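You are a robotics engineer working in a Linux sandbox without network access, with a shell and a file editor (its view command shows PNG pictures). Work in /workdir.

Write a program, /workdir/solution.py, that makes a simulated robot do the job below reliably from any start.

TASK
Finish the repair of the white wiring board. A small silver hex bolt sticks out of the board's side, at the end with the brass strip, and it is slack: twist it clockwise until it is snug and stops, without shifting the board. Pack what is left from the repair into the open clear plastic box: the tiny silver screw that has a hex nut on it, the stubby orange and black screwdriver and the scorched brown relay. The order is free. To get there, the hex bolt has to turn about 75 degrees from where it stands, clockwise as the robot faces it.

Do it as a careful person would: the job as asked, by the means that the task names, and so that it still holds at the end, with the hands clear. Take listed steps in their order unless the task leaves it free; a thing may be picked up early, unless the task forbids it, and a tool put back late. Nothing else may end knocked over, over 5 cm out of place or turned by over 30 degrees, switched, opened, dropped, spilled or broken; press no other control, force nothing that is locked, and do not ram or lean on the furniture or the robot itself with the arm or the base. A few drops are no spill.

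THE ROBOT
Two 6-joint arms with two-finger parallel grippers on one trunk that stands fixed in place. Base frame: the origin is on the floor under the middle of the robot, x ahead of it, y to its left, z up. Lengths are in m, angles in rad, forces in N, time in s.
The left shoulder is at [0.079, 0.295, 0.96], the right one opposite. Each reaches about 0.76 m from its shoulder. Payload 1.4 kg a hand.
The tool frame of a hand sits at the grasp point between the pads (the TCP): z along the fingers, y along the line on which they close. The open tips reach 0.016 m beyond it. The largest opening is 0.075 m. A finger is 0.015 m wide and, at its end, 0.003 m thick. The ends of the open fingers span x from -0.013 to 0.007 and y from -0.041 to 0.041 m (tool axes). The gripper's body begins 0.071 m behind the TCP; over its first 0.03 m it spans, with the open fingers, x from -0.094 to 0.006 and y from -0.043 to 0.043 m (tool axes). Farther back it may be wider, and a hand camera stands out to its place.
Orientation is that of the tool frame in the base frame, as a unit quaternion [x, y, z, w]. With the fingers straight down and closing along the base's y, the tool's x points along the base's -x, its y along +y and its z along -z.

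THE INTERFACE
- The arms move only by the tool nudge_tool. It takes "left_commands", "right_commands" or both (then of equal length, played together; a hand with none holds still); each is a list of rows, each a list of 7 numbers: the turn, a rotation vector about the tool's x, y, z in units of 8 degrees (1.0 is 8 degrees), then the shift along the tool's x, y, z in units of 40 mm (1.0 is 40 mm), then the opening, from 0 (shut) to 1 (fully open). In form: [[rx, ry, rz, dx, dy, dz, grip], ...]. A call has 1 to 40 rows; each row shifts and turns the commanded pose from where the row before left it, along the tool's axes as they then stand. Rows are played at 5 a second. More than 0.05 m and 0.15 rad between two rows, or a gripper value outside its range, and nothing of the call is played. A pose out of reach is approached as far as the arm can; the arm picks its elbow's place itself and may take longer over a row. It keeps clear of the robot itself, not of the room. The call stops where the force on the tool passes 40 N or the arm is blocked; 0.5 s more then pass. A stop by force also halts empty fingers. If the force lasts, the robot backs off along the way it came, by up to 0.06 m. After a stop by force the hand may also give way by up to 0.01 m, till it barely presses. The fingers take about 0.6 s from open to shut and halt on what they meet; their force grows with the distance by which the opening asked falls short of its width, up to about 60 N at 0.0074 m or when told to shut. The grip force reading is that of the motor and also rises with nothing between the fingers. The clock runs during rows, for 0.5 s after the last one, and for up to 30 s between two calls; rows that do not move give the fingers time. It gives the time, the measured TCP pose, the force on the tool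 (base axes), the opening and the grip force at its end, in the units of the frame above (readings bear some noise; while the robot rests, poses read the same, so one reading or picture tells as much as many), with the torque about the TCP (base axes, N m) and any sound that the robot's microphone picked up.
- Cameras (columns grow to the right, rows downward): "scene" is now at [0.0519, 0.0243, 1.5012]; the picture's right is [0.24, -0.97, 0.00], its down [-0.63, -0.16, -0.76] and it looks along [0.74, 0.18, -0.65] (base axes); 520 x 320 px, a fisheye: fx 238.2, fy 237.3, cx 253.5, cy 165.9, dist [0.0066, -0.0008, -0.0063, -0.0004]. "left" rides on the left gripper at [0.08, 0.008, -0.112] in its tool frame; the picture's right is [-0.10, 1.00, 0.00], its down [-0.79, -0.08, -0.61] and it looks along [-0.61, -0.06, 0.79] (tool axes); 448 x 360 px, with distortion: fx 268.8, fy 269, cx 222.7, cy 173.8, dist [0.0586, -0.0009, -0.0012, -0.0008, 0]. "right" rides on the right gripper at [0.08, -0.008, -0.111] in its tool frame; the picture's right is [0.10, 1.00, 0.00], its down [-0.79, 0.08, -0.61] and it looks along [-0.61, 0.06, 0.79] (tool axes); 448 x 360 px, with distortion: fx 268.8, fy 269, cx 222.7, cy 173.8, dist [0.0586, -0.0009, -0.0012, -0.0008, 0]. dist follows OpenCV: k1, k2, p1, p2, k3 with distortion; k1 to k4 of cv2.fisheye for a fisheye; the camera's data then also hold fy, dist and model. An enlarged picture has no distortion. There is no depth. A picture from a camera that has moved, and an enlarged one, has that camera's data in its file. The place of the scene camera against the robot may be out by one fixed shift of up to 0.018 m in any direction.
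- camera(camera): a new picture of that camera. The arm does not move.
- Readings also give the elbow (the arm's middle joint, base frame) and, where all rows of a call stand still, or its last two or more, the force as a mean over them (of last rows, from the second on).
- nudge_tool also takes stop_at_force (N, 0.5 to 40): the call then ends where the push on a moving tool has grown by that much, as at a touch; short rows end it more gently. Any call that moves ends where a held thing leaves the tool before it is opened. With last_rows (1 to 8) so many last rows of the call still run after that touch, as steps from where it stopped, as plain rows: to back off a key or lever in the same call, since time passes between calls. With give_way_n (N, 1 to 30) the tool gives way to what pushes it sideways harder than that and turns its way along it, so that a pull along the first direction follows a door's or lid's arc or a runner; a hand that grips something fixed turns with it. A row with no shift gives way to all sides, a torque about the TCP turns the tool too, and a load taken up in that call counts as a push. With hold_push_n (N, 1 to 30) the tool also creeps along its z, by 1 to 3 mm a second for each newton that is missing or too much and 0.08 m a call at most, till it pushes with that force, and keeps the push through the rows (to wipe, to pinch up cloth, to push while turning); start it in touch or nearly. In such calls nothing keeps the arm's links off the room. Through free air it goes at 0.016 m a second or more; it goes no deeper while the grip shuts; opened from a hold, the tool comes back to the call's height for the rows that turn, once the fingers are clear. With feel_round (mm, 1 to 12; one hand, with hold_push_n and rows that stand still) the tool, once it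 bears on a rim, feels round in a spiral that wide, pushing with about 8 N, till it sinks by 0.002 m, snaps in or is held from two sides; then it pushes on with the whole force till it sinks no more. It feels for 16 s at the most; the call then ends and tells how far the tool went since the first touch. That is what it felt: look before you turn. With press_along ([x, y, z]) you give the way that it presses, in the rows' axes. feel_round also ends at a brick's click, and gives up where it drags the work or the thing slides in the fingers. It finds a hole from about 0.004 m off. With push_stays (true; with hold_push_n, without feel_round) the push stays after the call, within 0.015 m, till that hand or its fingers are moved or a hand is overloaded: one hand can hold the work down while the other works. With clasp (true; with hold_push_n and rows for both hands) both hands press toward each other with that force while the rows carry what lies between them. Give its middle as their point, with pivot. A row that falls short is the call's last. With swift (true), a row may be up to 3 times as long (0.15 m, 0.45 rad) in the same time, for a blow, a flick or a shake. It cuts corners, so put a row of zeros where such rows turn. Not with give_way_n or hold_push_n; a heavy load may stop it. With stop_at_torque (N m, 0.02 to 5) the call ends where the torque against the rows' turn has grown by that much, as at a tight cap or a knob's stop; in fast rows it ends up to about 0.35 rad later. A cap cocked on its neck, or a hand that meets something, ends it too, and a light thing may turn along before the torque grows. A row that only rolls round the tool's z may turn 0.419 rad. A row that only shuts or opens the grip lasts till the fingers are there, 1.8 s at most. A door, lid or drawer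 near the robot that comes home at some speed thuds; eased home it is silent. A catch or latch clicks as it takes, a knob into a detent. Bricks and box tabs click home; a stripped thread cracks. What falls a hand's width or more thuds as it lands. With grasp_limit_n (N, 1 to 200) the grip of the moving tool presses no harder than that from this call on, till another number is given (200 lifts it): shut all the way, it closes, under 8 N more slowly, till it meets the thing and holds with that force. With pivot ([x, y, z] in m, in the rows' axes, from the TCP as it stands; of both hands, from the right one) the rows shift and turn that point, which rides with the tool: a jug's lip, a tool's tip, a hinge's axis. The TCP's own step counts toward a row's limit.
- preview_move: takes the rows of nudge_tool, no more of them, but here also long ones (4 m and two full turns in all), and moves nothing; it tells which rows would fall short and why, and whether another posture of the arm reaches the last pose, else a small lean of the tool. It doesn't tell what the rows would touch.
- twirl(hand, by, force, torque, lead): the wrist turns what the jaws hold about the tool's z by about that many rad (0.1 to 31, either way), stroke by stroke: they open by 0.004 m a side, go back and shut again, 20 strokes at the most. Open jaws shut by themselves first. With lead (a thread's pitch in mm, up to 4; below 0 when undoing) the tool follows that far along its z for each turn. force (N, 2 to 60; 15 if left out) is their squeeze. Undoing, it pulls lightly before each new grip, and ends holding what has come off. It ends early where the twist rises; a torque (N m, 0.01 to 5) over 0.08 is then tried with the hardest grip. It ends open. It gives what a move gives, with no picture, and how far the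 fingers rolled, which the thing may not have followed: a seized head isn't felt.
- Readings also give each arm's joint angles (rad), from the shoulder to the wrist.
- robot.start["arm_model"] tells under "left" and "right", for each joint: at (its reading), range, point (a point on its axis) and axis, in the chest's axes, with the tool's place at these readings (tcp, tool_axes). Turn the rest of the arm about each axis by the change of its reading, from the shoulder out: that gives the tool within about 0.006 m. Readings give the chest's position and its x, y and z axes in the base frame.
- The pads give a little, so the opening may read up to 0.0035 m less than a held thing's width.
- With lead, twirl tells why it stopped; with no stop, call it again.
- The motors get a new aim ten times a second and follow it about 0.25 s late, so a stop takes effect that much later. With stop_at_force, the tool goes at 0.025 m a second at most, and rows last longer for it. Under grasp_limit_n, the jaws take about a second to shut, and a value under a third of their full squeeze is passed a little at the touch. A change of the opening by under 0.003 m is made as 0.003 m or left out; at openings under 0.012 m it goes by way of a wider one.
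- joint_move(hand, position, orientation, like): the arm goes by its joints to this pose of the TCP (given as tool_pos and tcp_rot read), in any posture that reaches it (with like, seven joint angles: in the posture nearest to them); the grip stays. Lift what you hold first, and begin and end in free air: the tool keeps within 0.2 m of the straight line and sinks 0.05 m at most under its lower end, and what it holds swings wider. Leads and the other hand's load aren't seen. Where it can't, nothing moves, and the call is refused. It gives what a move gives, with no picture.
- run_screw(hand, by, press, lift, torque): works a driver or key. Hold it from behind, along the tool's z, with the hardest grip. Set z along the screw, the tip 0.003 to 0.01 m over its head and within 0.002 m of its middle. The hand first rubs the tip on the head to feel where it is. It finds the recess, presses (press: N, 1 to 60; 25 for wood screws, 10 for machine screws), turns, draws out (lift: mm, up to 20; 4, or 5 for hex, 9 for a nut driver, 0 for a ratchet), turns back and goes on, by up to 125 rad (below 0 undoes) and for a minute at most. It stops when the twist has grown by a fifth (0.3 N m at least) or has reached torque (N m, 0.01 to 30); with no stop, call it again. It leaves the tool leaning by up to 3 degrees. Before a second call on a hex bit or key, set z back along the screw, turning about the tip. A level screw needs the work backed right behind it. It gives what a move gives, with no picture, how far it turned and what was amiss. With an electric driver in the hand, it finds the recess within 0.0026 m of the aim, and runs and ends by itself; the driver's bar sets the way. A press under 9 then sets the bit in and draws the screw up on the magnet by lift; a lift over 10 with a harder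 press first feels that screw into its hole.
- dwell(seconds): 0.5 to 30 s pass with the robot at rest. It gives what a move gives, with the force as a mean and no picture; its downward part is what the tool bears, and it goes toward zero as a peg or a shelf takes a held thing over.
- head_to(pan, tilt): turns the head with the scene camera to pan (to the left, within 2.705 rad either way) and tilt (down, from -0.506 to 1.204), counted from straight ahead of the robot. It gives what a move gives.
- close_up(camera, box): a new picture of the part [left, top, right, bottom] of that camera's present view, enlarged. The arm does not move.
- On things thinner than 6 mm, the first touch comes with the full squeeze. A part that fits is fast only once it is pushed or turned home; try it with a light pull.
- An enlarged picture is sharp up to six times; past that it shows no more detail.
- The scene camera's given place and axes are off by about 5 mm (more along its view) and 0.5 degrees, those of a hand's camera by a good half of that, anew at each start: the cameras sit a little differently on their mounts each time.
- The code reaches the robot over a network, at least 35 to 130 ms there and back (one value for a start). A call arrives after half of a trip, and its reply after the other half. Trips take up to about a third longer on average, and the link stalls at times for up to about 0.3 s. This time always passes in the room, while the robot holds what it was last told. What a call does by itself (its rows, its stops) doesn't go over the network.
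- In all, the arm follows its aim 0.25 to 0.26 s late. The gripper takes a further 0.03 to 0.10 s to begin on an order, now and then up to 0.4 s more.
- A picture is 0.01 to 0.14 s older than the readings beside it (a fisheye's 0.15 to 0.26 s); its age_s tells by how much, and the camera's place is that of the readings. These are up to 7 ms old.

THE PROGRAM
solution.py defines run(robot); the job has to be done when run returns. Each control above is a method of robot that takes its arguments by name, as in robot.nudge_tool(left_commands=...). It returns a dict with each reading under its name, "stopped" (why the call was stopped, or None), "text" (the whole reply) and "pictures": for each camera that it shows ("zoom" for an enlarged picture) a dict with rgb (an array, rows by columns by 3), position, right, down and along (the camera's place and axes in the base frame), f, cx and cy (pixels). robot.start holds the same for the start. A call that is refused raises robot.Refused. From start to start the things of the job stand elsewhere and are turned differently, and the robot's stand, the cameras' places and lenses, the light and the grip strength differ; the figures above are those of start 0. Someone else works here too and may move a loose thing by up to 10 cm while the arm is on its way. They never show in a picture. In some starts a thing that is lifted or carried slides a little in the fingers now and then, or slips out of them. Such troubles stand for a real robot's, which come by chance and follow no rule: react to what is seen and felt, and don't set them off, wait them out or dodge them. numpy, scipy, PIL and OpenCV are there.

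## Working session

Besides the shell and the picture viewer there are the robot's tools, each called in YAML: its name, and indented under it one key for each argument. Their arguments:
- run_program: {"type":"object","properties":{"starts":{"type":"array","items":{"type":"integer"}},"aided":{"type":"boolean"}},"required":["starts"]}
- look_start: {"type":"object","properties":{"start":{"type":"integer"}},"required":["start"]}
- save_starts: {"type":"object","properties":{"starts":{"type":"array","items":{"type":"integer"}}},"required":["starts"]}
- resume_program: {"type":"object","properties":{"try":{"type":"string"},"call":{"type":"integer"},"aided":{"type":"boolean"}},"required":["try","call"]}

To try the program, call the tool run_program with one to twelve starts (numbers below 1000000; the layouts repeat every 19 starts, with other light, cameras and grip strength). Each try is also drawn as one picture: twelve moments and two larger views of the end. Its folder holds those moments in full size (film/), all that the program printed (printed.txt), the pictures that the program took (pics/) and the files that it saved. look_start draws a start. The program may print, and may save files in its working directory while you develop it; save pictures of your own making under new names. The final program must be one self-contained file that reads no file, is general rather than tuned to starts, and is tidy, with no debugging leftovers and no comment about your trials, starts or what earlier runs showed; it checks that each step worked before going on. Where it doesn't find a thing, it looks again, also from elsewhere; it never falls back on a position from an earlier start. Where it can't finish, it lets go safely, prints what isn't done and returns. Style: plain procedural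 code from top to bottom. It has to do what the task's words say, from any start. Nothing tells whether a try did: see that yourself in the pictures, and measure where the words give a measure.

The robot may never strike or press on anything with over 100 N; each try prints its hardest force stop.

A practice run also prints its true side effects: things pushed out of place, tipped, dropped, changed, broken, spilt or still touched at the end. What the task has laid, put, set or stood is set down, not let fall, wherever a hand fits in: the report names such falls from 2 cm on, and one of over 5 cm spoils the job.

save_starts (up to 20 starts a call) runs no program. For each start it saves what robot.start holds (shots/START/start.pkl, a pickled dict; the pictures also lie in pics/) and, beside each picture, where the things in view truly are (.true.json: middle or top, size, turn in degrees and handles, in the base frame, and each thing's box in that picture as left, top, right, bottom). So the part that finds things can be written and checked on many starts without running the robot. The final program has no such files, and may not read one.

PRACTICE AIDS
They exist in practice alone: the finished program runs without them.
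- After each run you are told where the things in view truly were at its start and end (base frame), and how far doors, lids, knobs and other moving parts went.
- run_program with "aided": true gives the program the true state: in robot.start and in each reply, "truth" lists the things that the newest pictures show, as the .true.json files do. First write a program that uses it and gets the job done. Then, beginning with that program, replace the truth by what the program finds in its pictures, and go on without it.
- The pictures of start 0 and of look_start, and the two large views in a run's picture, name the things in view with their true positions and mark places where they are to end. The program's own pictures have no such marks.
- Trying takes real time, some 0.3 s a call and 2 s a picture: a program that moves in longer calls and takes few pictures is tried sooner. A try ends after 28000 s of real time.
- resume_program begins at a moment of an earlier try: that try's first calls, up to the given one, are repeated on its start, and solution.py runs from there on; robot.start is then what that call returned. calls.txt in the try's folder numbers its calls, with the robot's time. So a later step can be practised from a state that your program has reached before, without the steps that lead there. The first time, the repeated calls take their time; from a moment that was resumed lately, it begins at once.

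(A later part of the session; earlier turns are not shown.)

```bash
cd /workdir && cat p1_base.py p2_plan.py
```

```text
"""Tighten the hex bolt of the wiring board and pack the leftovers into the clear box."""
import cv2
import numpy as np
from scipy import ndimage, optimize
from scipy.spatial.transform import Rotation

UP = np.array([0.0, 0.0, 1.0])
DOWNWARD = np.diag([-1.0, 1.0, -1.0])
SIDE = {"left": 1, "right": -1}
FULL_OPENING = 0.075
TIP = 0.016

# The arm: link lengths, and the ranges of bearing, shoulder, elbow bend, wrist pitch, wrist yaw and roll.
UPPER_ARM, FOREARM, WRIST, WRIST_RADIUS = 0.264, 0.2522, 0.074, 0.042
WRIST_IN_TOOL = np.array([-0.0435, 0.0, -0.1665])
JOINT_LOW = np.array([-2.5, -1.53, -1.0, -1.535, -1.535, -2.059])
JOINT_HIGH = np.array([2.5, 2.059, 2.81, 1.535, 1.535, 2.059])

# By how much a joint's command has to lead it against friction and sag: backward, forward, and at the most.
LEAD_BACK = np.array([-0.002, -0.014, -0.003, -0.005, -0.003, -0.003])
LEAD_FORTH = np.array([0.001, 0.008, 0.003, 0.002, 0.003, 0.003])
LEAD_MOST = np.array([0.012, 0.035, 0.035, 0.025, 0.015, 0.015])


class Failed(Exception):
    """A step did not work out."""


# ---------------------------------------------------------------- geometry

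def turn(vector):
    return Rotation.from_rotvec(vector).as_matrix()


def turn_vector(matrix):
    return Rotation.from_matrix(matrix).as_rotvec()


def heading(yaw):
    return np.array([np.cos(yaw), np.sin(yaw), 0.0])


def wrapped(angle, period, low):
    return (angle - low) % period + low


def attitude(yaw, pitch, slope):
    """Tool axes with the fingers leaning toward yaw by pitch and the closing line sloping by slope."""
    angles = np.stack(np.broadcast_arrays(yaw, slope, -np.asarray(pitch)), -1)
    return Rotation.from_euler("ZXY", angles).as_matrix() @ DOWNWARD


def shoulder(hand):
    return np.array([0.06, 0.3 * SIDE[hand], 0.96])


def joints_of(hand, pos, axes):
    """Joint angles for tool poses, and how far the two long links have to span."""
    wrist = pos + axes @ WRIST_IN_TOOL - shoulder(hand)
    bearing = np.arctan2(wrist[..., 1], wrist[..., 0])
    local = turn(-bearing[..., None] * UP) @ axes
    pitch = np.arctan2(local[..., 0, 2], local[..., 2, 2]) % (2 * np.pi)
    out = np.hypot(wrist[..., 0], wrist[..., 1]) - 0.02 - WRIST * np.sin(pitch)
    rise = wrist[..., 2] - WRIST * np.cos(pitch)
    span = np.hypot(out, rise)
    bend = np.arccos(np.clip((span ** 2 - UPPER_ARM ** 2 - FOREARM ** 2) / (2 * UPPER_ARM * FOREARM), -1, 1))
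    lean = np.arctan2(out, rise) - np.arctan2(FOREARM * np.sin(bend), UPPER_ARM + FOREARM * np.cos(bend))
    yaw = -np.arcsin(np.clip(local[..., 1, 2], -1, 1))
    roll = np.arctan2(local[..., 1, 0], local[..., 1, 1])
    return np.stack([bearing, lean, bend + 0.24, pitch - lean - bend - 0.24, yaw, roll], -1), span


def poses_of(hand, joints):
    """Tool poses for rows of joint angles."""
    bearing, lean, elbow, wrist, yaw, roll = joints.T
    fore, pitch = lean + elbow - 0.24, lean + elbow + wrist
    out = 0.02 + UPPER_ARM * np.sin(lean) + FOREARM * np.sin(fore) + WRIST * np.sin(pitch)
    rise = UPPER_ARM * np.cos(lean) + FOREARM * np.cos(fore) + WRIST * np.cos(pitch)
    axes = turn(bearing[:, None] * UP) @ Rotation.from_euler("YXZ", np.c_[pitch, yaw, roll]).as_matrix()
    pos = shoulder(hand) + np.c_[out * np.cos(bearing), out * np.sin(bearing), rise] - axes @ WRIST_IN_TOOL
    return pos, axes


# ---------------------------------------------------------------- moving

def read_pose(job, hand):
    reply = job["reply"]
    return np.array(reply[hand + "_tool_pos"]), Rotation.from_quat(reply[hand + "_tcp_rot"]).as_matrix()


def true_pose(job, hand):
    """The tool's pose in the frame of the table map, by the error that was last measured."""
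    pos, axes = read_pose(job, hand)
    shift, twist = job["error"][hand]
    return pos + shift, axes @ twist


def as_read(job, hand, pos, axes):
    """What the arm has to read for the tool to be truly at this pose."""
    shift, twist = job["error"][hand]
    return pos - shift, axes @ twist.T


def steer(job, hand, poses, step, rest=0, **options):
    """Leads the hand's command through these poses, lets it rest for some rows, and keeps track of it."""
    pos, axes = job["command"][hand]
    grip = job["opening"][hand] / FULL_OPENING
    rows = []
    for goal, goal_axes in poses:
        twist = turn_vector(axes.T @ goal_axes)
        count = int(max(np.linalg.norm(goal - pos) / step, np.linalg.norm(twist) / (3 * step))) + 1
        for i in range(count):
            shift = (axes @ turn(twist * i / count)).T @ (goal - pos) / count
            rows.append([*(twist / count / np.radians(8)).tolist(), *(shift / 0.04).tolist(), grip])
        pos, axes = goal, goal_axes
    rows += [[0, 0, 0, 0, 0, 0, grip]] * rest
    job["command"][hand] = pos, axes
    for first in range(0, len(rows), 40):
        job["reply"] = reply = job["robot"].nudge_tool(**{hand + "_commands": rows[first:first + 40]}, **options)
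        if reply["stopped"] or any("out of reach" in key for key in reply):
            job["command"][hand] = read_pose(job, hand)
        if reply["stopped"] or any("out of reach" in key for key in reply) and rows[first + 40:]:
            raise Failed("the %s hand was stopped: %s" % (hand, reply["stopped"] or "out of reach"))


def move(job, hand, pos, axes, within=0.003, tries=3, step=0.02):
    """Goes straight to a true pose, with each joint's command leading it by what its friction takes."""
    goal, goal_axes = as_read(job, hand, pos, axes)
    wanted = joints_of(hand, goal, goal_axes)[0]
    for _ in range(tries):
        now = joints_of(hand, *read_pose(job, hand))[0]
        lead = np.clip(joints_of(hand, *job["command"][hand])[0] - now, -LEAD_MOST, LEAD_MOST)
        lead = np.where(wanted - now > 0.004, np.maximum(lead, LEAD_FORTH), lead)
        lead = np.where(wanted - now < -0.004, np.minimum(lead, LEAD_BACK), lead)
        steer(job, hand, zip(*poses_of(hand, (wanted + lead)[None])), step, rest=3)
        at, at_axes = read_pose(job, hand)
        note_move(job, hand, goal, wanted, now, lead)
        if np.linalg.norm(at - goal) < within and np.linalg.norm(turn_vector(at_axes.T @ goal_axes)) < 0.04:
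            break


def set_opening(job, hand, width, **options):
    """Opens or shuts the fingers; gives the opening that they reach."""
    job["opening"][hand] = float(np.clip(width, 0, FULL_OPENING))
    steer(job, hand, [], 0, rest=2, **options)
    return job["reply"][hand + "_grip_width"]
# ---------------------------------------------------------------- keeping clear

# A finger's outline: height along the tool's z, the x of its sloping edge, and its thickness.
FINGER = [(0.016, -0.004, 0.003), (0.006, -0.014, 0.0045), (-0.004, -0.023, 0.006), (-0.014, -0.033, 0.0075),
          (-0.024, -0.043, 0.012), (-0.033, -0.052, 0.015), (-0.042, -0.065, 0.017), (-0.055, -0.09, 0.021),
          (-0.07, -0.094, 0.021)]
PLATE = (np.array([0.0, 0.0, 0.825]), 0.0, np.array([0.16, 0.42, 0.025]))
BOX_HALF, BOX_HEIGHT, BOX_CORNER = np.array([0.081, 0.045]), 0.061, 0.024
BOX_FLOOR_HALF, BOX_LIP, BOX_BOTTOM = np.array([0.069, 0.033]), 0.005, 0.003
TABLE, CLUTTER_HEIGHT = 0.705, 0.06
NO_LOAD = np.zeros((0, 3))
MAP_CORNER, MAP_CELL, MAP_SHAPE = np.array([0.05, -0.65]), 0.001, (1050, 1500)


def finger_points(opening):
    return np.array([[x, side * (opening / 2 + thick), z] for z, back, thick in FINGER
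                     for x in (0.006, back / 2, back) for side in (-1, 1)])


def body_points(hand):
    """Points on the gripper's body, the camera and its boom."""
    body = [[x, y, z] for x in (-0.094, -0.044, 0.006) for y in (-0.043, 0.0, 0.043) for z in (-0.075, -0.1)]
    camera = [[0.088 + x, 0.009 * SIDE[hand] + y, -0.122 + z] for y in (-0.015, 0.015)
              for x, z in ((-0.019, 0), (0.019, 0), (0, -0.019), (0, 0.019))]
    boom = [[x, 0.005 * SIDE[hand], -0.113] for x in (0.015, 0.035, 0.055)]
    motor = [[-0.0435 + x, y, -0.17] for x, y in ((-0.035, 0), (0.035, 0), (0, -0.035), (0, 0.035))]
    return np.array(body + camera + boom + motor)


def placed(points, pos, axes):
    return pos[..., None, :] + points @ np.swapaxes(axes, -1, -2)


def outside(*gaps):
    """Signed distance from a solid, given the signed gaps along its square axes."""
    return np.sqrt(sum(np.maximum(gap, 0) ** 2 for gap in gaps)) + np.minimum(np.maximum.reduce(gaps), 0)


def block_distance(points, block):
    centre, yaw, half = block
    x, y, z = (points[..., i] - centre[i] for i in range(3))
    along, across = x * np.cos(yaw) + y * np.sin(yaw), y * np.cos(yaw) - x * np.sin(yaw)
    return outside(np.abs(along) - half[0], np.abs(across) - half[1], np.abs(z) - half[2])


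def board_blocks(job):
    """The table, the board, its brass strip and its fittings, as seen from the bolt's head."""
    head, yaw = job["board"]
    spans = [((0.02, 1.0), (-0.45, 1.2), (-0.06, -0.009)), ((0.0175, 0.42), (-0.23, 0.02), (-0.009, 0.009)),
             ((0.032, 0.048), (-0.23, 0.012), (0, 0.023)), ((0.055, 0.42), (-0.23, -0.01), (0, 0.04)),
             ((0.055, 0.42), (-0.22, -0.038), (0, 0.076)), ((0.16, 0.38), (0, 0.06), (0, 0.035))]
    return [(head + turn(yaw * UP) @ np.mean(span, 1), yaw, np.diff(span)[:, 0] / 2) for span in spans]


def bolt_block(job):
    head, yaw = job["board"]
    return head + 0.008 * heading(yaw), yaw, np.array([0.01, 0.006, 0.006])


def box_block(job):
    centre, yaw = job["box"]
    return centre + UP * BOX_HEIGHT / 2, yaw, np.append(BOX_HALF, BOX_HEIGHT / 2)


def blocks_of(thing):
    """A block round each part of a thing."""
    spans = [(points.min(0), points.max(0)) for points, _ in thing["shape"]]
    return [(laid((low + high)[None] / 2, thing["place"][None])[0, 0], thing["place"][2], (high - low) / 2)
            for low, high in spans]


def known_blocks(job, but=None):
    things = [block for name, thing in job["things"].items() if name != but for block in blocks_of(thing)]
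    return board_blocks(job) + [bolt_block(job), box_block(job)] + things if "box" in job else []


def map_cells(points):
    cells = np.clip(np.round((points[..., :2] - MAP_CORNER) / MAP_CELL).astype(int), 0, np.array(MAP_SHAPE) - 1)
    return cells[..., 0], cells[..., 1]


def room_distance(job, hand, points, blocks):
    """Distance of points from the blocks, the robot's own plate and the other things on the table."""
    low, high = points.reshape(-1, 3).min(0), points.reshape(-1, 3).max(0)
    gaps = [block_distance(points, block) for block in blocks
            if np.linalg.norm(block[0] - np.clip(block[0], low, high)) < np.linalg.norm(block[2]) + 0.05]
    gaps.append(block_distance(points - job["error"][hand][0], PLATE))
    beside = job["clutter"][map_cells(points)]
    gaps.append(outside(beside, points[..., 2] - TABLE - CLUTTER_HEIGHT - np.clip(-beside, 0, CLUTTER_HEIGHT)))
    return np.minimum.reduce(gaps).min(-1)


def pit_distance(job, points):
    """Distance of points from the walls of the box, for points that belong inside or above it."""
    centre, yaw = job["box"]
    local = (points - centre) @ turn(yaw * UP)
    rise = np.clip(local[..., 2:] / BOX_HEIGHT, 0, 1)
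    gaps = np.abs(local[..., :2]) - BOX_FLOOR_HALF - rise * (BOX_HALF - BOX_LIP - BOX_FLOOR_HALF) + 0.015
    return outside(0.015 - outside(gaps[..., 0], gaps[..., 1]), local[..., 2] - BOX_HEIGHT)


def shortfall(value, wanted):
    """Zero where the value is as large as wanted, one where it is zero, and growing fast beyond."""
    return np.maximum(1 - value / wanted, 0) ** 2


def arm_cost(job, hand, pos, axes):
    """Grows as true poses come near the ends of the arm's reach and joints, or bring the wrist to the plate."""
    pos, axes = as_read(job, hand, pos, axes)
    joints, span = joints_of(hand, pos, axes)
    slack, room = UPPER_ARM + FOREARM - span, np.minimum(joints - JOINT_LOW, JOINT_HIGH - joints).min(-1)
    wrist = block_distance(pos + axes @ WRIST_IN_TOOL, PLATE) - WRIST_RADIUS
    return (0.5 * shortfall(slack, 0.03) + 4 * shortfall(slack, 0.004) + 4 * shortfall(room, 0.15)
            + 4 * shortfall(wrist, 0.015))


def search(cost, low, high, rng, count=2500, rounds=7):
    """Finds a low value of cost(rows of parameters) by sampling ever closer round the best ones."""
    low, high = np.array(low, float), np.array(high, float)
    pool = rng.uniform(low, high, (count, len(low)))
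    values = cost(pool)
    for i in range(rounds):
        best = np.argsort(values)[:max(24 >> i, 3)]
        spread = (high - low) * 0.12 * 0.68 ** i
        fresh = np.clip(rng.normal(pool[rng.choice(best, count // 6)], spread), low, high)
        pool, values = np.r_[pool[best], fresh], np.r_[values[best], cost(fresh)]
    return pool[values.argmin()], values.min()


def evolve(cost, bounds, rng):
    """Finds a low value of cost(rows of parameters) where there are many parameters."""
    found = optimize.differential_evolution(lambda columns: cost(columns.T), bounds, strategy="randtobest1bin",
                                            maxiter=110, popsize=11, tol=0.003, recombination=0.85, seed=rng,
                                            polish=False, updating="deferred", vectorized=True)
    return found.x, found.fun


def plan_way(job, hand, pos, axes):
    """Read poses of a bowed way in joint space to a true pose, clear of everything known."""
    first, last = joints_of(hand, *read_pose(job, hand))[0], joints_of(hand, *as_read(job, hand, pos, axes))[0]
    points = np.r_[finger_points(job["opening"][hand]), body_points(hand), job["load"][hand]]
    blocks = known_blocks(job)
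    shift, twist = job["error"][hand]
    waves = np.arange(1, 8)

    def way(bows, count):
        phase = np.linspace(0, np.pi, count)[:, None]
        shapes = np.sin(phase) * np.sin(waves * phase) / waves ** 1.5
        return first + (0.5 - 0.5 * np.cos(phase)) * (last - first) + shapes @ bows.reshape(-1, 6), shapes

    def judge(joints):
        at, at_axes = poses_of(hand, joints)
        gap = room_distance(job, hand, placed(points, at + shift, at_axes @ twist), blocks)
        return gap, arm_cost(job, hand, at + shift, at_axes @ twist)

    def cost(bows):
        joints, shapes = way(bows, 44)
        gap, strain = judge((joints + 0.003 * np.eye(7, 6, -1)[:, None]).reshape(-1, 6))
        parts = (shortfall(gap, 0.035) + 4 * shortfall(gap, 0.013) + strain).reshape(7, -1)
        total = 1 + parts[0].sum() + bows @ bows
        return np.log(total), ((shapes.T @ (parts[1:] - parts[0]).T).ravel() / 0.003 + 2 * bows) / total

    for attempt in range(25):
        bows = job["rng"].normal(0, min(0.15 * attempt, 0.6), 6 * len(waves))
        bows = optimize.minimize(cost, bows, jac=True, method="L-BFGS-B", options={"maxfun": 120, "ftol": 3e-4}).x
        joints = way(bows, 400)[0]
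        gap, strain = judge(joints)
        if gap.min() > min(gap[0], gap[-1], 0.012) - 0.003 and strain.max() < max(strain[0], strain[-1]) + 2:
            note('way', attempt, gap.min() * 1000, strain.max(), np.abs(np.diff(joints, axis=0)).sum(0))
            return poses_of(hand, joints)
    raise Failed("no clear way for the %s hand" % hand)


def travel(job, hand, pos, axes, step=0.03):
    """Takes the hand to a true pose round whatever is in the way."""
    at, at_axes = plan_way(job, hand, pos, axes)
    length = np.maximum(np.linalg.norm(np.diff(at, axis=0), axis=1),
                        np.linalg.norm(turn_vector(at_axes[1:] @ at_axes[:-1].swapaxes(1, 2)), axis=1) / 3)
    ease = np.minimum(np.cumsum(length), np.cumsum(length[::-1])[::-1])
    count = np.cumsum(length / np.minimum(0.008 + 0.3 * ease, 0.8 * step))
    marks = np.r_[np.nonzero(np.diff(np.floor(count)))[0] + 1, -1]
    steer(job, hand, zip(at[marks], at_axes[marks]), step, rest=2)
```

```bash
cd /workdir && cat p3_pic.py p4_bolt_see.py p7_bolt.py p8_run.py dev.py
```

```text
# ---------------------------------------------------------------- pictures

# The outline of a finger's straight edge near its tip, as thickness and height.
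FINGER_OUTLINE = np.array([[0.0, 0.002], [0.0, 0.0153], [0.0026, 0.016], [0.0075, -0.0105], [0.0135, -0.024]])


def view_of(picture):
    return {"rgb": picture["rgb"].astype(np.float32), "pos": np.array(picture["position"]), "f": picture["f"],
            "axes": np.c_[picture["right"], picture["down"], picture["along"]],
            "centre": np.array([picture["cx"], picture["cy"]])}


def posed(view, pos, axes):
    """The view of a hand's camera with the tool at this pose."""
    return {**view, "pos": pos + axes @ view["pos"], "axes": axes @ view["axes"]}


def project(view, points):
    local = (points - view["pos"]) @ view["axes"]
    return local[..., :2] / np.maximum(local[..., 2:], 0.001) * view["f"] + view["centre"]


def rays(view, pixels):
    return np.insert((pixels - view["centre"]) / view["f"], 2, 1.0, -1) @ view["axes"].T


def on_level(view, pixels, height):
    """Where the rays of these pixels meet a level plane."""
    way = rays(view, pixels)
    return view["pos"] + way * (height - view["pos"][2]) / np.minimum(way[..., 2:], -0.01)


def sample(image, pixels):
    flat = pixels.reshape(-1, pixels.shape[-2], 2).astype(np.float32)
    return cv2.remap(image, flat, None, cv2.INTER_LINEAR).reshape(pixels.shape[:-1] + image.shape[2:])


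def blur(image, sigma):
    return cv2.GaussianBlur(image.astype(np.float32), (0, 0), sigma)


def disc(size):
    return cv2.getStructuringElement(cv2.MORPH_ELLIPSE, (size, size))


def grow(mask, size):
    return cv2.dilate(mask.astype(np.uint8), disc(size)) > 0


def along_outline(corners, count):
    """Points along each side of a plane outline, and the unit vectors across it."""
    sides = np.diff(corners, axis=0)
    points = corners[:-1, None] + sides[:, None] * np.linspace(0.1, 0.9, count)[:, None]
    across = sides[:, ::-1] * [1, -1] / np.linalg.norm(sides, axis=1, keepdims=True)
    return points.reshape(-1, 2), np.repeat(across, count, 0)


def contrast(view, image, points, across):
    """How much a picture changes across each of these points."""
    change = sample(image, project(view, points + across)) - sample(image, project(view, points - across))
    return np.linalg.norm(change, axis=-1)


def take(job, camera, middle, width):
    """An enlarged picture round a pixel of the camera's present view."""
    size, span = ((520, 320), (width, width)) if camera == "scene" else ((448, 360), (width, 0.8 * width))
    corner = np.clip(np.array(middle) - np.array(span) / 2, 0, np.array(size) - span)
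    box = np.round(np.r_[corner, corner + span]).astype(int).tolist()
    return view_of(job["robot"].close_up(camera=camera, box=box)["pictures"]["zoom"])


def look(job, hand, point=None, width=448):
    """A picture from a hand's camera, aimed at a point, and placed where the hand is believed to be."""
    eye = posed(job["eye"][hand], *true_pose(job, hand))
    middle = eye["centre"] if point is None else project(eye, point)
    return {**take(job, hand, middle, width), "pos": eye["pos"], "axes": eye["axes"]}


def fit_mount(views, openings, rng):
    """How far a camera sits off its given place, from the finger tips in its pictures; and how sure that is."""
    flat, across = along_outline(FINGER_OUTLINE, 7)

    def cost(shifts, reach):
        total = 0
        for view, opening in zip(views, openings):
            image = blur(np.log(view["rgb"] + 20), 1500 * reach)
            for side in (-1, 1):
                points = np.c_[np.full(len(flat), 0.006), side * (flat[:, 0] + opening / 2), flat[:, 1]]
                step = np.c_[np.zeros(len(flat)), side * across[:, 0], across[:, 1]] * reach
                total += np.tanh(contrast(view, image, points - shifts[:, None], step) / 0.6).mean(1)
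        return -total / (2 * len(views))

    rough = search(lambda shifts: cost(shifts, 0.0009), [-0.016] * 3, [0.016] * 3, rng, 12000)[0]
    shift, value = search(lambda shifts: cost(shifts, 0.0004), rough - 0.002, rough + 0.002, rng)
    return shift, -value


def park(job, hand):
    """Takes the hand to the robot's side, out of the scene camera's way."""
    yaw = 2.0 * SIDE[hand]
    travel(job, hand, shoulder(hand) + 0.33 * heading(yaw) + 0.03 * UP, attitude(yaw, 0.0, 0.0), step=0.045)


def set_up_hand(job, hand):
    """Measures where a hand's camera sits against its finger tips, with the light room behind them."""
    start = job["robot"].start
    pos, axes = read_pose({"reply": start}, hand)
    eye = posed(view_of(start["pictures"][hand]), -axes.T @ pos, axes.T)
    for bearing in (0.2, 0.9, 1.6):
        yaw = bearing * SIDE[hand]
        travel(job, hand, shoulder(hand) + 0.38 * heading(yaw) + 0.1 * UP, attitude(yaw, 1.05, 0.0), step=0.045)
        views, openings = [], []
        for width in (0.07, 0.03):
            openings.append(set_opening(job, hand, width))
            views.append({**take(job, hand, (226, 150), 200), "pos": eye["pos"], "axes": eye["axes"]})
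        shift, sureness = fit_mount(views, openings, job["rng"])
        note('mount', hand, shift * 1000, sureness)
        if sureness > 0.6:
            job["eye"][hand] = {**eye, "pos": eye["pos"] + shift}
            return
    raise Failed("the %s camera does not show its finger tips" % hand)
# ---------------------------------------------------------------- seeing the bolt

HEAD_WIDTH, HEAD_FACE, HEAD_CHAMFER, HEAD_THICKNESS = 0.01, 0.0087, 0.0006, 0.004
BOARD_SIDE, BOARD_LEFT, BOARD_THICKNESS = 0.0175, 0.02, 0.018
SIXTH = np.pi / 3


def clockwise(yaw, angles):
    """Unit vectors square to the bolt: level and to the left at angle zero, then round clockwise."""
    angles = np.asarray(angles)[..., None]
    return np.cos(angles) * heading(yaw + np.pi / 2) + np.sin(angles) * UP


def find_hexagon(view, guess, yaw, reach, rng):
    """The middle of the bolt's head near a guess, the angle of its flats, and how well an even hexagon fits."""
    way = (guess - view["pos"]) / np.linalg.norm(guess - view["pos"])
    frame = np.array([clockwise(yaw, 0), clockwise(yaw, np.pi / 2), way])
    sides = np.repeat(np.arange(6) * SIXTH, 4)
    slant = np.tile([-0.45, -0.15, 0.15, 0.45], 6)[:, None]
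    image = blur(np.log(view["rgb"] + 20), 1.0)

    def rings(rows, widths, sunk=0.0):
        middle = (guess + rows[:, :3] @ frame + heading(yaw) * (sunk - HEAD_THICKNESS / 2))[:, None]
        outline = clockwise(yaw, rows[:, 3:] + sides) + slant * clockwise(yaw, rows[:, 3:] + sides + np.pi / 2)
        return [sample(image, project(view, middle + outline * width / 2)) for width in widths]

    def unlike(first, second):
        return np.tanh(np.linalg.norm(first - second, axis=-1) / 0.27).mean(1)

    def evenness(rows, margin):
        core, inner, outer = rings(rows, (0.4 * HEAD_FACE, HEAD_FACE - margin, HEAD_FACE + margin))
        colour = core.mean(1, keepdims=True)
        return unlike(core, colour) + unlike(inner, colour) - unlike(outer, colour)

    def sharpness(rows):
        return -sum(unlike(*rings(rows, (width - 0.0001, width + 0.0001), sunk))
                    for width, sunk in ((HEAD_FACE, 0.0), (HEAD_WIDTH, HEAD_CHAMFER)))

    span = np.array([reach, reach, 0.012 + reach / 2, SIXTH])
    best = search(lambda rows: evenness(rows, 0.0018), -span, span, rng, int(3000 + 2e7 * reach ** 2))[0]
    span = np.array([0.001, 0.001, 0.02, 0.2])
    best, value = search(lambda rows: evenness(rows, 0.0006), best - span, best + span, rng)
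    span = np.array([0.0004, 0.0004, 0.007, 0.12])
    best = search(sharpness, best - span, best + span, rng)[0]
    return guess + best[:3] @ frame, best[3], -value


def board_slope(view, head, yaw, rng):
    """The angle at which the board's lower edge shows beside the bolt."""
    image = blur(np.log(view["rgb"].mean(2) + 20), 1.2)
    lengths = np.linspace(-0.04, 0.012, 40)[:, None]

    def cost(rows):
        down = clockwise(yaw, rows[:, :1] - np.pi / 2)
        points = head + BOARD_SIDE * heading(yaw) + rows[:, 1:, None] * down + lengths * clockwise(yaw, rows[:, :1])
        above, below = (sample(image, project(view, points + down * gap)) for gap in (-0.0004, 0.0004))
        return -np.tanh(np.where(above * below > 0, above - below, 0)).mean(1)

    return search(cost, [-0.2, 0.004], [0.2, 0.014], rng)[0][0]
# ---------------------------------------------------------------- the bolt

BOLT_IN_TOOL = np.array([-0.001, 0.0, 0.007])
BOLT_TURN, SWING_RANGE = np.radians(75), np.radians(72)
STROKE, LEAD_IN = np.radians(16), np.radians(7)
BOLT_OPENING, BOLT_STAND_OFF = 0.028, 0.016


def bolt_pose(job, pitch, swing, back=0.0):
    """The tool's pose with the head between the finger tips, or drawn back along the bolt."""
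    head, yaw = job["board"]
    axes = attitude(yaw, pitch, swing)
    return head - back * heading(yaw) - axes @ BOLT_IN_TOOL, axes


def plan_swing(job):
    """The tool's pitch, the start of its range of swing round the bolt, and the best swing to arrive with."""
    blocks = board_blocks(job) + [box_block(job)]

    def strain(pitch, swing, back, room):
        pos, axes = bolt_pose(job, pitch, swing, back)
        fingers = room_distance(job, "right", placed(finger_points(BOLT_OPENING), pos, axes), blocks)
        body = room_distance(job, "right", placed(body_points("right"), pos, axes), blocks)
        return arm_cost(job, "right", pos, axes) + 4 * shortfall(fingers, 0.008) + 4 * shortfall(body, room)

    def cost(rows):
        pitch, low, part = rows.T
        total = sum(strain(pitch, low + SWING_RANGE * share, 0.0, 0.016) for share in np.linspace(0, 1, 6))
        total += strain(pitch, low + SWING_RANGE * part, BOLT_STAND_OFF, 0.045)
        return total + (pitch - 0.8) ** 2 + 0.2 * (low + SWING_RANGE / 2) ** 2 + 0.05 * (part - 0.5) ** 2

    (pitch, low, part), value = search(cost, [0.5, -1.35, 0.0], [1.0, 0.0, 1.0], job["rng"], 600)
    note('swing plan', np.degrees([pitch, low, low + SWING_RANGE * part]), value)
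    return pitch, low, low + SWING_RANGE * part


def see_bolt(job, reach):
    """Looks at the head and corrects the hand's place by it; gives the angle of the flats and the board's."""
    head, yaw = job["board"]
    for wider in (1, 2):
        view = look(job, "right", head, 66 + 3000 * reach * wider)
        seen, flats, sureness = find_hexagon(view, head, yaw, reach * wider, job["rng"])
        if sureness > 0.5:
            shift, twist = job["error"]["right"]
            job["error"]["right"] = shift + head - seen, twist
            reach > 0.01 and note('bolt seen', (head - seen) * 1000, sureness)
            return flats, board_slope(view, seen, yaw, job["rng"])
        note('hex unsure', sureness)
    raise Failed("the bolt's head is not in the hand camera's picture")


def swing_round(job, *legs):
    """Turns the hand round the bolt's axis, by each leg's angle and with each leg's shift."""
    pos, axes = job["command"]["right"]
    hub, poses = pos + axes @ BOLT_IN_TOOL, []
    for angle, shift in legs:
        count = int(abs(angle) / 0.06) + 2
        for _ in range(count):
            hub, axes = hub + shift / count, turn(heading(job["board"][1]) * angle / count) @ axes
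            poses.append((hub - axes @ BOLT_IN_TOOL, axes))
    steer(job, "right", poses, 0.04)


def hand_on_bolt(job):
    """The hand's swing round the bolt, and how far it has to shift to have the head between its tips."""
    pos, axes = true_pose(job, "right")
    head, yaw = job["board"]
    return np.arctan2(axes[2, 1], axes[:, 1] @ clockwise(yaw, 0)), head - pos - axes @ BOLT_IN_TOOL


def ratchet(job, low):
    """Turns the bolt in short strokes, centring the hand before each so that it does not drag the board."""
    stroke, stalls, drift = 0.0, 0, np.zeros(3)
    for _ in range(30):
        flats, slope = see_bolt(job, 0.008)
        swing, offset = hand_on_bolt(job)
        gain = wrapped(flats - slope - job.setdefault("flats", flats - slope), SIXTH, -SIXTH / 4)
        job["turned"] = turned = job["turned"] + gain
        job["flats"] = flats - slope
        note_bolt(job, swing, flats, stroke, gain, turned, offset)
        if stroke and gain > 0.7 * stroke:
            drift = drift + 0.7 * offset / stroke
        if stroke and gain < 0.035:
            stalls += 1
            if turned > BOLT_TURN - 0.1 or stalls == 3:
                job["snug"] = turned > BOLT_TURN - 0.25
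                return
        parallel = wrapped(flats, SIXTH, low + LEAD_IN - 0.2)
        start = max(parallel, low + LEAD_IN)
        far = abs(start - swing) > 0.3
        if far:
            set_opening(job, "right", 0.04)
            drift = np.zeros(3)
        swing_round(job, (min(start - swing, 0) - LEAD_IN, offset), (max(start - swing, 0) + LEAD_IN, np.zeros(3)))
        stroke = 0.0
        if not far and np.linalg.norm(offset) < 0.004:
            stroke = min(max(BOLT_TURN - turned - start + parallel, 0) + 0.11, STROKE)
            set_opening(job, "right", 0.0, grasp_limit_n=22 + 15 * stalls)
            swing_round(job, (stroke, drift * stroke))
            set_opening(job, "right", BOLT_OPENING)
    raise Failed("the bolt has turned by %.0f degrees and has not come to its stop" % np.degrees(turned))


def turn_bolt(job):
    """Takes the right hand to the bolt, turns it till it stops, and draws back the same way."""
    pitch, low, swing = plan_swing(job)
    before, axes = bolt_pose(job, pitch, swing, BOLT_STAND_OFF)
    above = before + [max(0.38 - before[0], 0.0), 0.0, 0.1]
    set_opening(job, "right", 0.04)
    travel(job, "right", above, axes)
    try:
        travel(job, "right", before, axes, step=0.015)
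        see_bolt(job, 0.02)
        move(job, "right", *bolt_pose(job, pitch, swing, 0.004), tries=1)
        ratchet(job, low)
    finally:
        set_opening(job, "right", 0.045)
        swing_round(job, (swing - hand_on_bolt(job)[0], -0.008 * heading(job["board"][1])))
        move(job, "right", *bolt_pose(job, pitch, swing, BOLT_STAND_OFF), tries=2)
        travel(job, "right", above, axes, step=0.015)


def tighten_bolt(job):
    """Turns the bolt, starting from what the left hand has learnt about the map, and tries again if need be."""
    job["error"]["right"] = job["error"]["left"][0], np.eye(3)
    for _ in range(3):
        survey(job)
        job.setdefault("board before", job["board"])
        try:
            turn_bolt(job)
        except Failed as trouble:
            print("Trying again, as", trouble)
        park(job, "right")
        if job["snug"]:
            break


# ---------------------------------------------------------------- the job

def report(job):
    """Prints what is not done."""
    undone = ["the %s is not in the box" % name for name in SHAPES if name not in job["packed"]]
    if not job["snug"]:
        undone.append("the bolt is not known to be snug, it has turned by %.0f degrees" % np.degrees(job["turned"]))
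    if "board before" in job and np.linalg.norm(job["board"][0] - job["board before"][0]) > 0.006:
        undone.append("the board has not stayed in its place")
    print("Not done: " + "; ".join(undone) + "." if undone else "The bolt is snug and the three things are in the box.")


def run(robot):
    job = {"robot": robot, "reply": robot.start, "rng": np.random.default_rng(0), "eye": {}, "head": None,
           "opening": dict.fromkeys(SIDE, FULL_OPENING), "load": dict.fromkeys(SIDE, NO_LOAD),
           "error": dict.fromkeys(SIDE, (np.zeros(3), np.eye(3))), "clutter": np.ones(MAP_SHAPE),
           "things": {}, "packed": {}, "lost": {}, "held": None, "tries": dict.fromkeys(SHAPES, 0),
           "turned": 0.0, "snug": False}
    job["command"] = {hand: read_pose(job, hand) for hand in SIDE}
    try:
        for hand in SIDE:
            set_up_hand(job, hand)
            park(job, hand)
        pack_things(job)
        if BOLT: tighten_bolt(job)
        survey(job)
        sort_things(job)
    except (Failed, robot.Refused) as trouble:
        print("Giving up, as", trouble)
    report(job)
# ---- dev wrapper
import pickle, time
BOLT=__BOLT__
LOG=[];TAG=[''];TIMES={}
def note(*a): a[0]=='way' and a[1]<3 or a[0] in('board','screwdriver','relay','screw','view','mount') or print(*[np.round(x).astype(int) if isinstance(x,np.ndarray) else round(float(x),2) if isinstance(x,(float,np.floating)) else x for x in a])
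B0=[]
def note_bolt(job,swing,flats,stroke,gain,turned,offset):
    R=turn(job['board'][1]*UP);b=truth('hex bolt')
    if b: B0.append(np.array(b['centre']))
    print('sw %.0f fl %.0f st %.0f gain %.1f sum %.1f off'%tuple(np.degrees([swing,flats%SIXTH,stroke,gain,turned])),(offset@R*1000).round(1),*((b['now'],((B0[-1]-B0[0])@R*1000).round()) if b else ()))
NM={'screwdriver':'stubby screwdriver','relay':'scorched relay','screw':'spare screw with nut'}
SHOTS=[];VERB=[1]
def _pic(top): return np.clip(top['rgb']**0.8*62,0,255).astype(np.uint8)*np.where(top['seen'],1,0.55)[...,None]
def note_survey(job,top):
    _keep('survey',job,top,None)
    o=_pic(top).astype(np.uint8).copy()
    for P in [laid(p,t['place'][None])[0] for t in job['things'].values() for p,_ in t['shape']]+[laid(rim_points(0),np.r_[job['box'][0][:2],job['box'][1]][None])[0]]:
        cv2.polylines(o,[cv2.convexHull((project(top,P)*16).astype(np.int32))],True,(0,255,0),1,cv2.LINE_AA,4)
    c=project(top,(job['box'][0]+job['board'][0]+0.2*heading(job['board'][1]))/2+0.18*heading(job['board'][1]+1.57))
    cv2.imwrite('survey%02d.jpg'%len(LOG),o[::-1,::-1,::-1]);SHOTS.append(cv2.resize(cv2.getRectSubPix(o,(560,560),tuple(map(float,c))),(300,300),interpolation=cv2.INTER_AREA)[::-1,::-1])
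TOPS=[]
def _keep(kind,job,top,x):
    import copy
    TOPS.append((kind,len(LOG)-1,{**top,'rgb':top['rgb'].astype(np.float16)},copy.deepcopy({k:job[k] for k in('board','box','things','packed','error','eye','held') if k in job}),x))
MOVES=[]
def note_move(job,hand,goal,wanted,now,lead):
    at=read_pose(job,hand);MOVES.append((len(LOG)-1,hand,at[0]-goal,wanted-now,lead,joints_of(hand,*at)[0]-wanted))
def note_sight(job,top,shape,place,likeness,was=None):
    _keep('sight',job,top,(shape,None if place is None else place.copy(),likeness));note(' saw',likeness,*([(place-was)*[1000,1000,57.3]] if was is not None and place is not None else []))
    o=_pic(top).astype(np.uint8).copy();c=project(top,true_pose(job,'left')[0]*[1,1,0]+[0,0,0.72])
    if place is not None:
        for p,_ in shape:
            P=project(top,laid(p,place[None])[0]);cv2.polylines(o,[cv2.convexHull((P*16).astype(np.int32))],True,(0,255,0),1,cv2.LINE_AA,4);c=P.mean(0)
    o=cv2.getRectSubPix(o,(300,300),tuple(map(float,c)))[::-1,::-1].copy();cv2.putText(o,'%d: %.2f'%(len(LOG),likeness),(3,15),0,0.5,(255,255,0));SHOTS.append(o)
def note_truth(job,name,pos,axes):
    P,A=true_pose(job,'left');print('  at',((P-pos)*1000).round(1),np.degrees(turn_vector(A@axes.T)).round(),job['reply']['left_force'],job['reply']['left_grip_width'],'#%d'%len(LOG))
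def tag(t): TAG[0]=t
class Rec:
    def __init__(s,r): s.r=r;s.start=r.start;s.Refused=r.Refused;s.last=r.start;LOG.append(('start','start',{},r.start,None))
    def __getattr__(s,n):
        def f(**kw):
            t=time.time();r=getattr(s.r,n)(**kw);TIMES[n]=TIMES.get(n,0)+time.time()-t;r['real']=time.time()-t
            if 'left_tool_pos' in r: s.last=r
            LOG.append((TAG[0],n,kw,{k:v for k,v in r.items() if k!='text' or n=='preview_move' or r['stopped']},{k:v for k,v in s.last.items() if k not in('pictures','text','truth','arm_model')}));return r
        return f
def truth(n):
    for e in LOG[::-1]:
        for t in e[3].get('truth',[]):
            if t['name']==n: return t
np.set_printoptions(precision=4,suppress=True,linewidth=200)
_run=run
def run(robot):
    t=time.time()
    try: _run(Rec(robot))
    finally:
        if SHOTS: cv2.imwrite('shots.jpg',np.vstack([np.hstack((SHOTS+[SHOTS[0]*0]*6)[i:i+6]) for i in range(0,len(SHOTS),6)])[...,::-1])
        pickle.dump(LOG,open('log.pkl','wb'));pickle.dump(TOPS,open('tops.pkl','wb'));pickle.dump(MOVES,open('moves.pkl','wb'));print('real s',round(time.time()-t),{k[:5]:round(v) for k,v in TIMES.items()})
```

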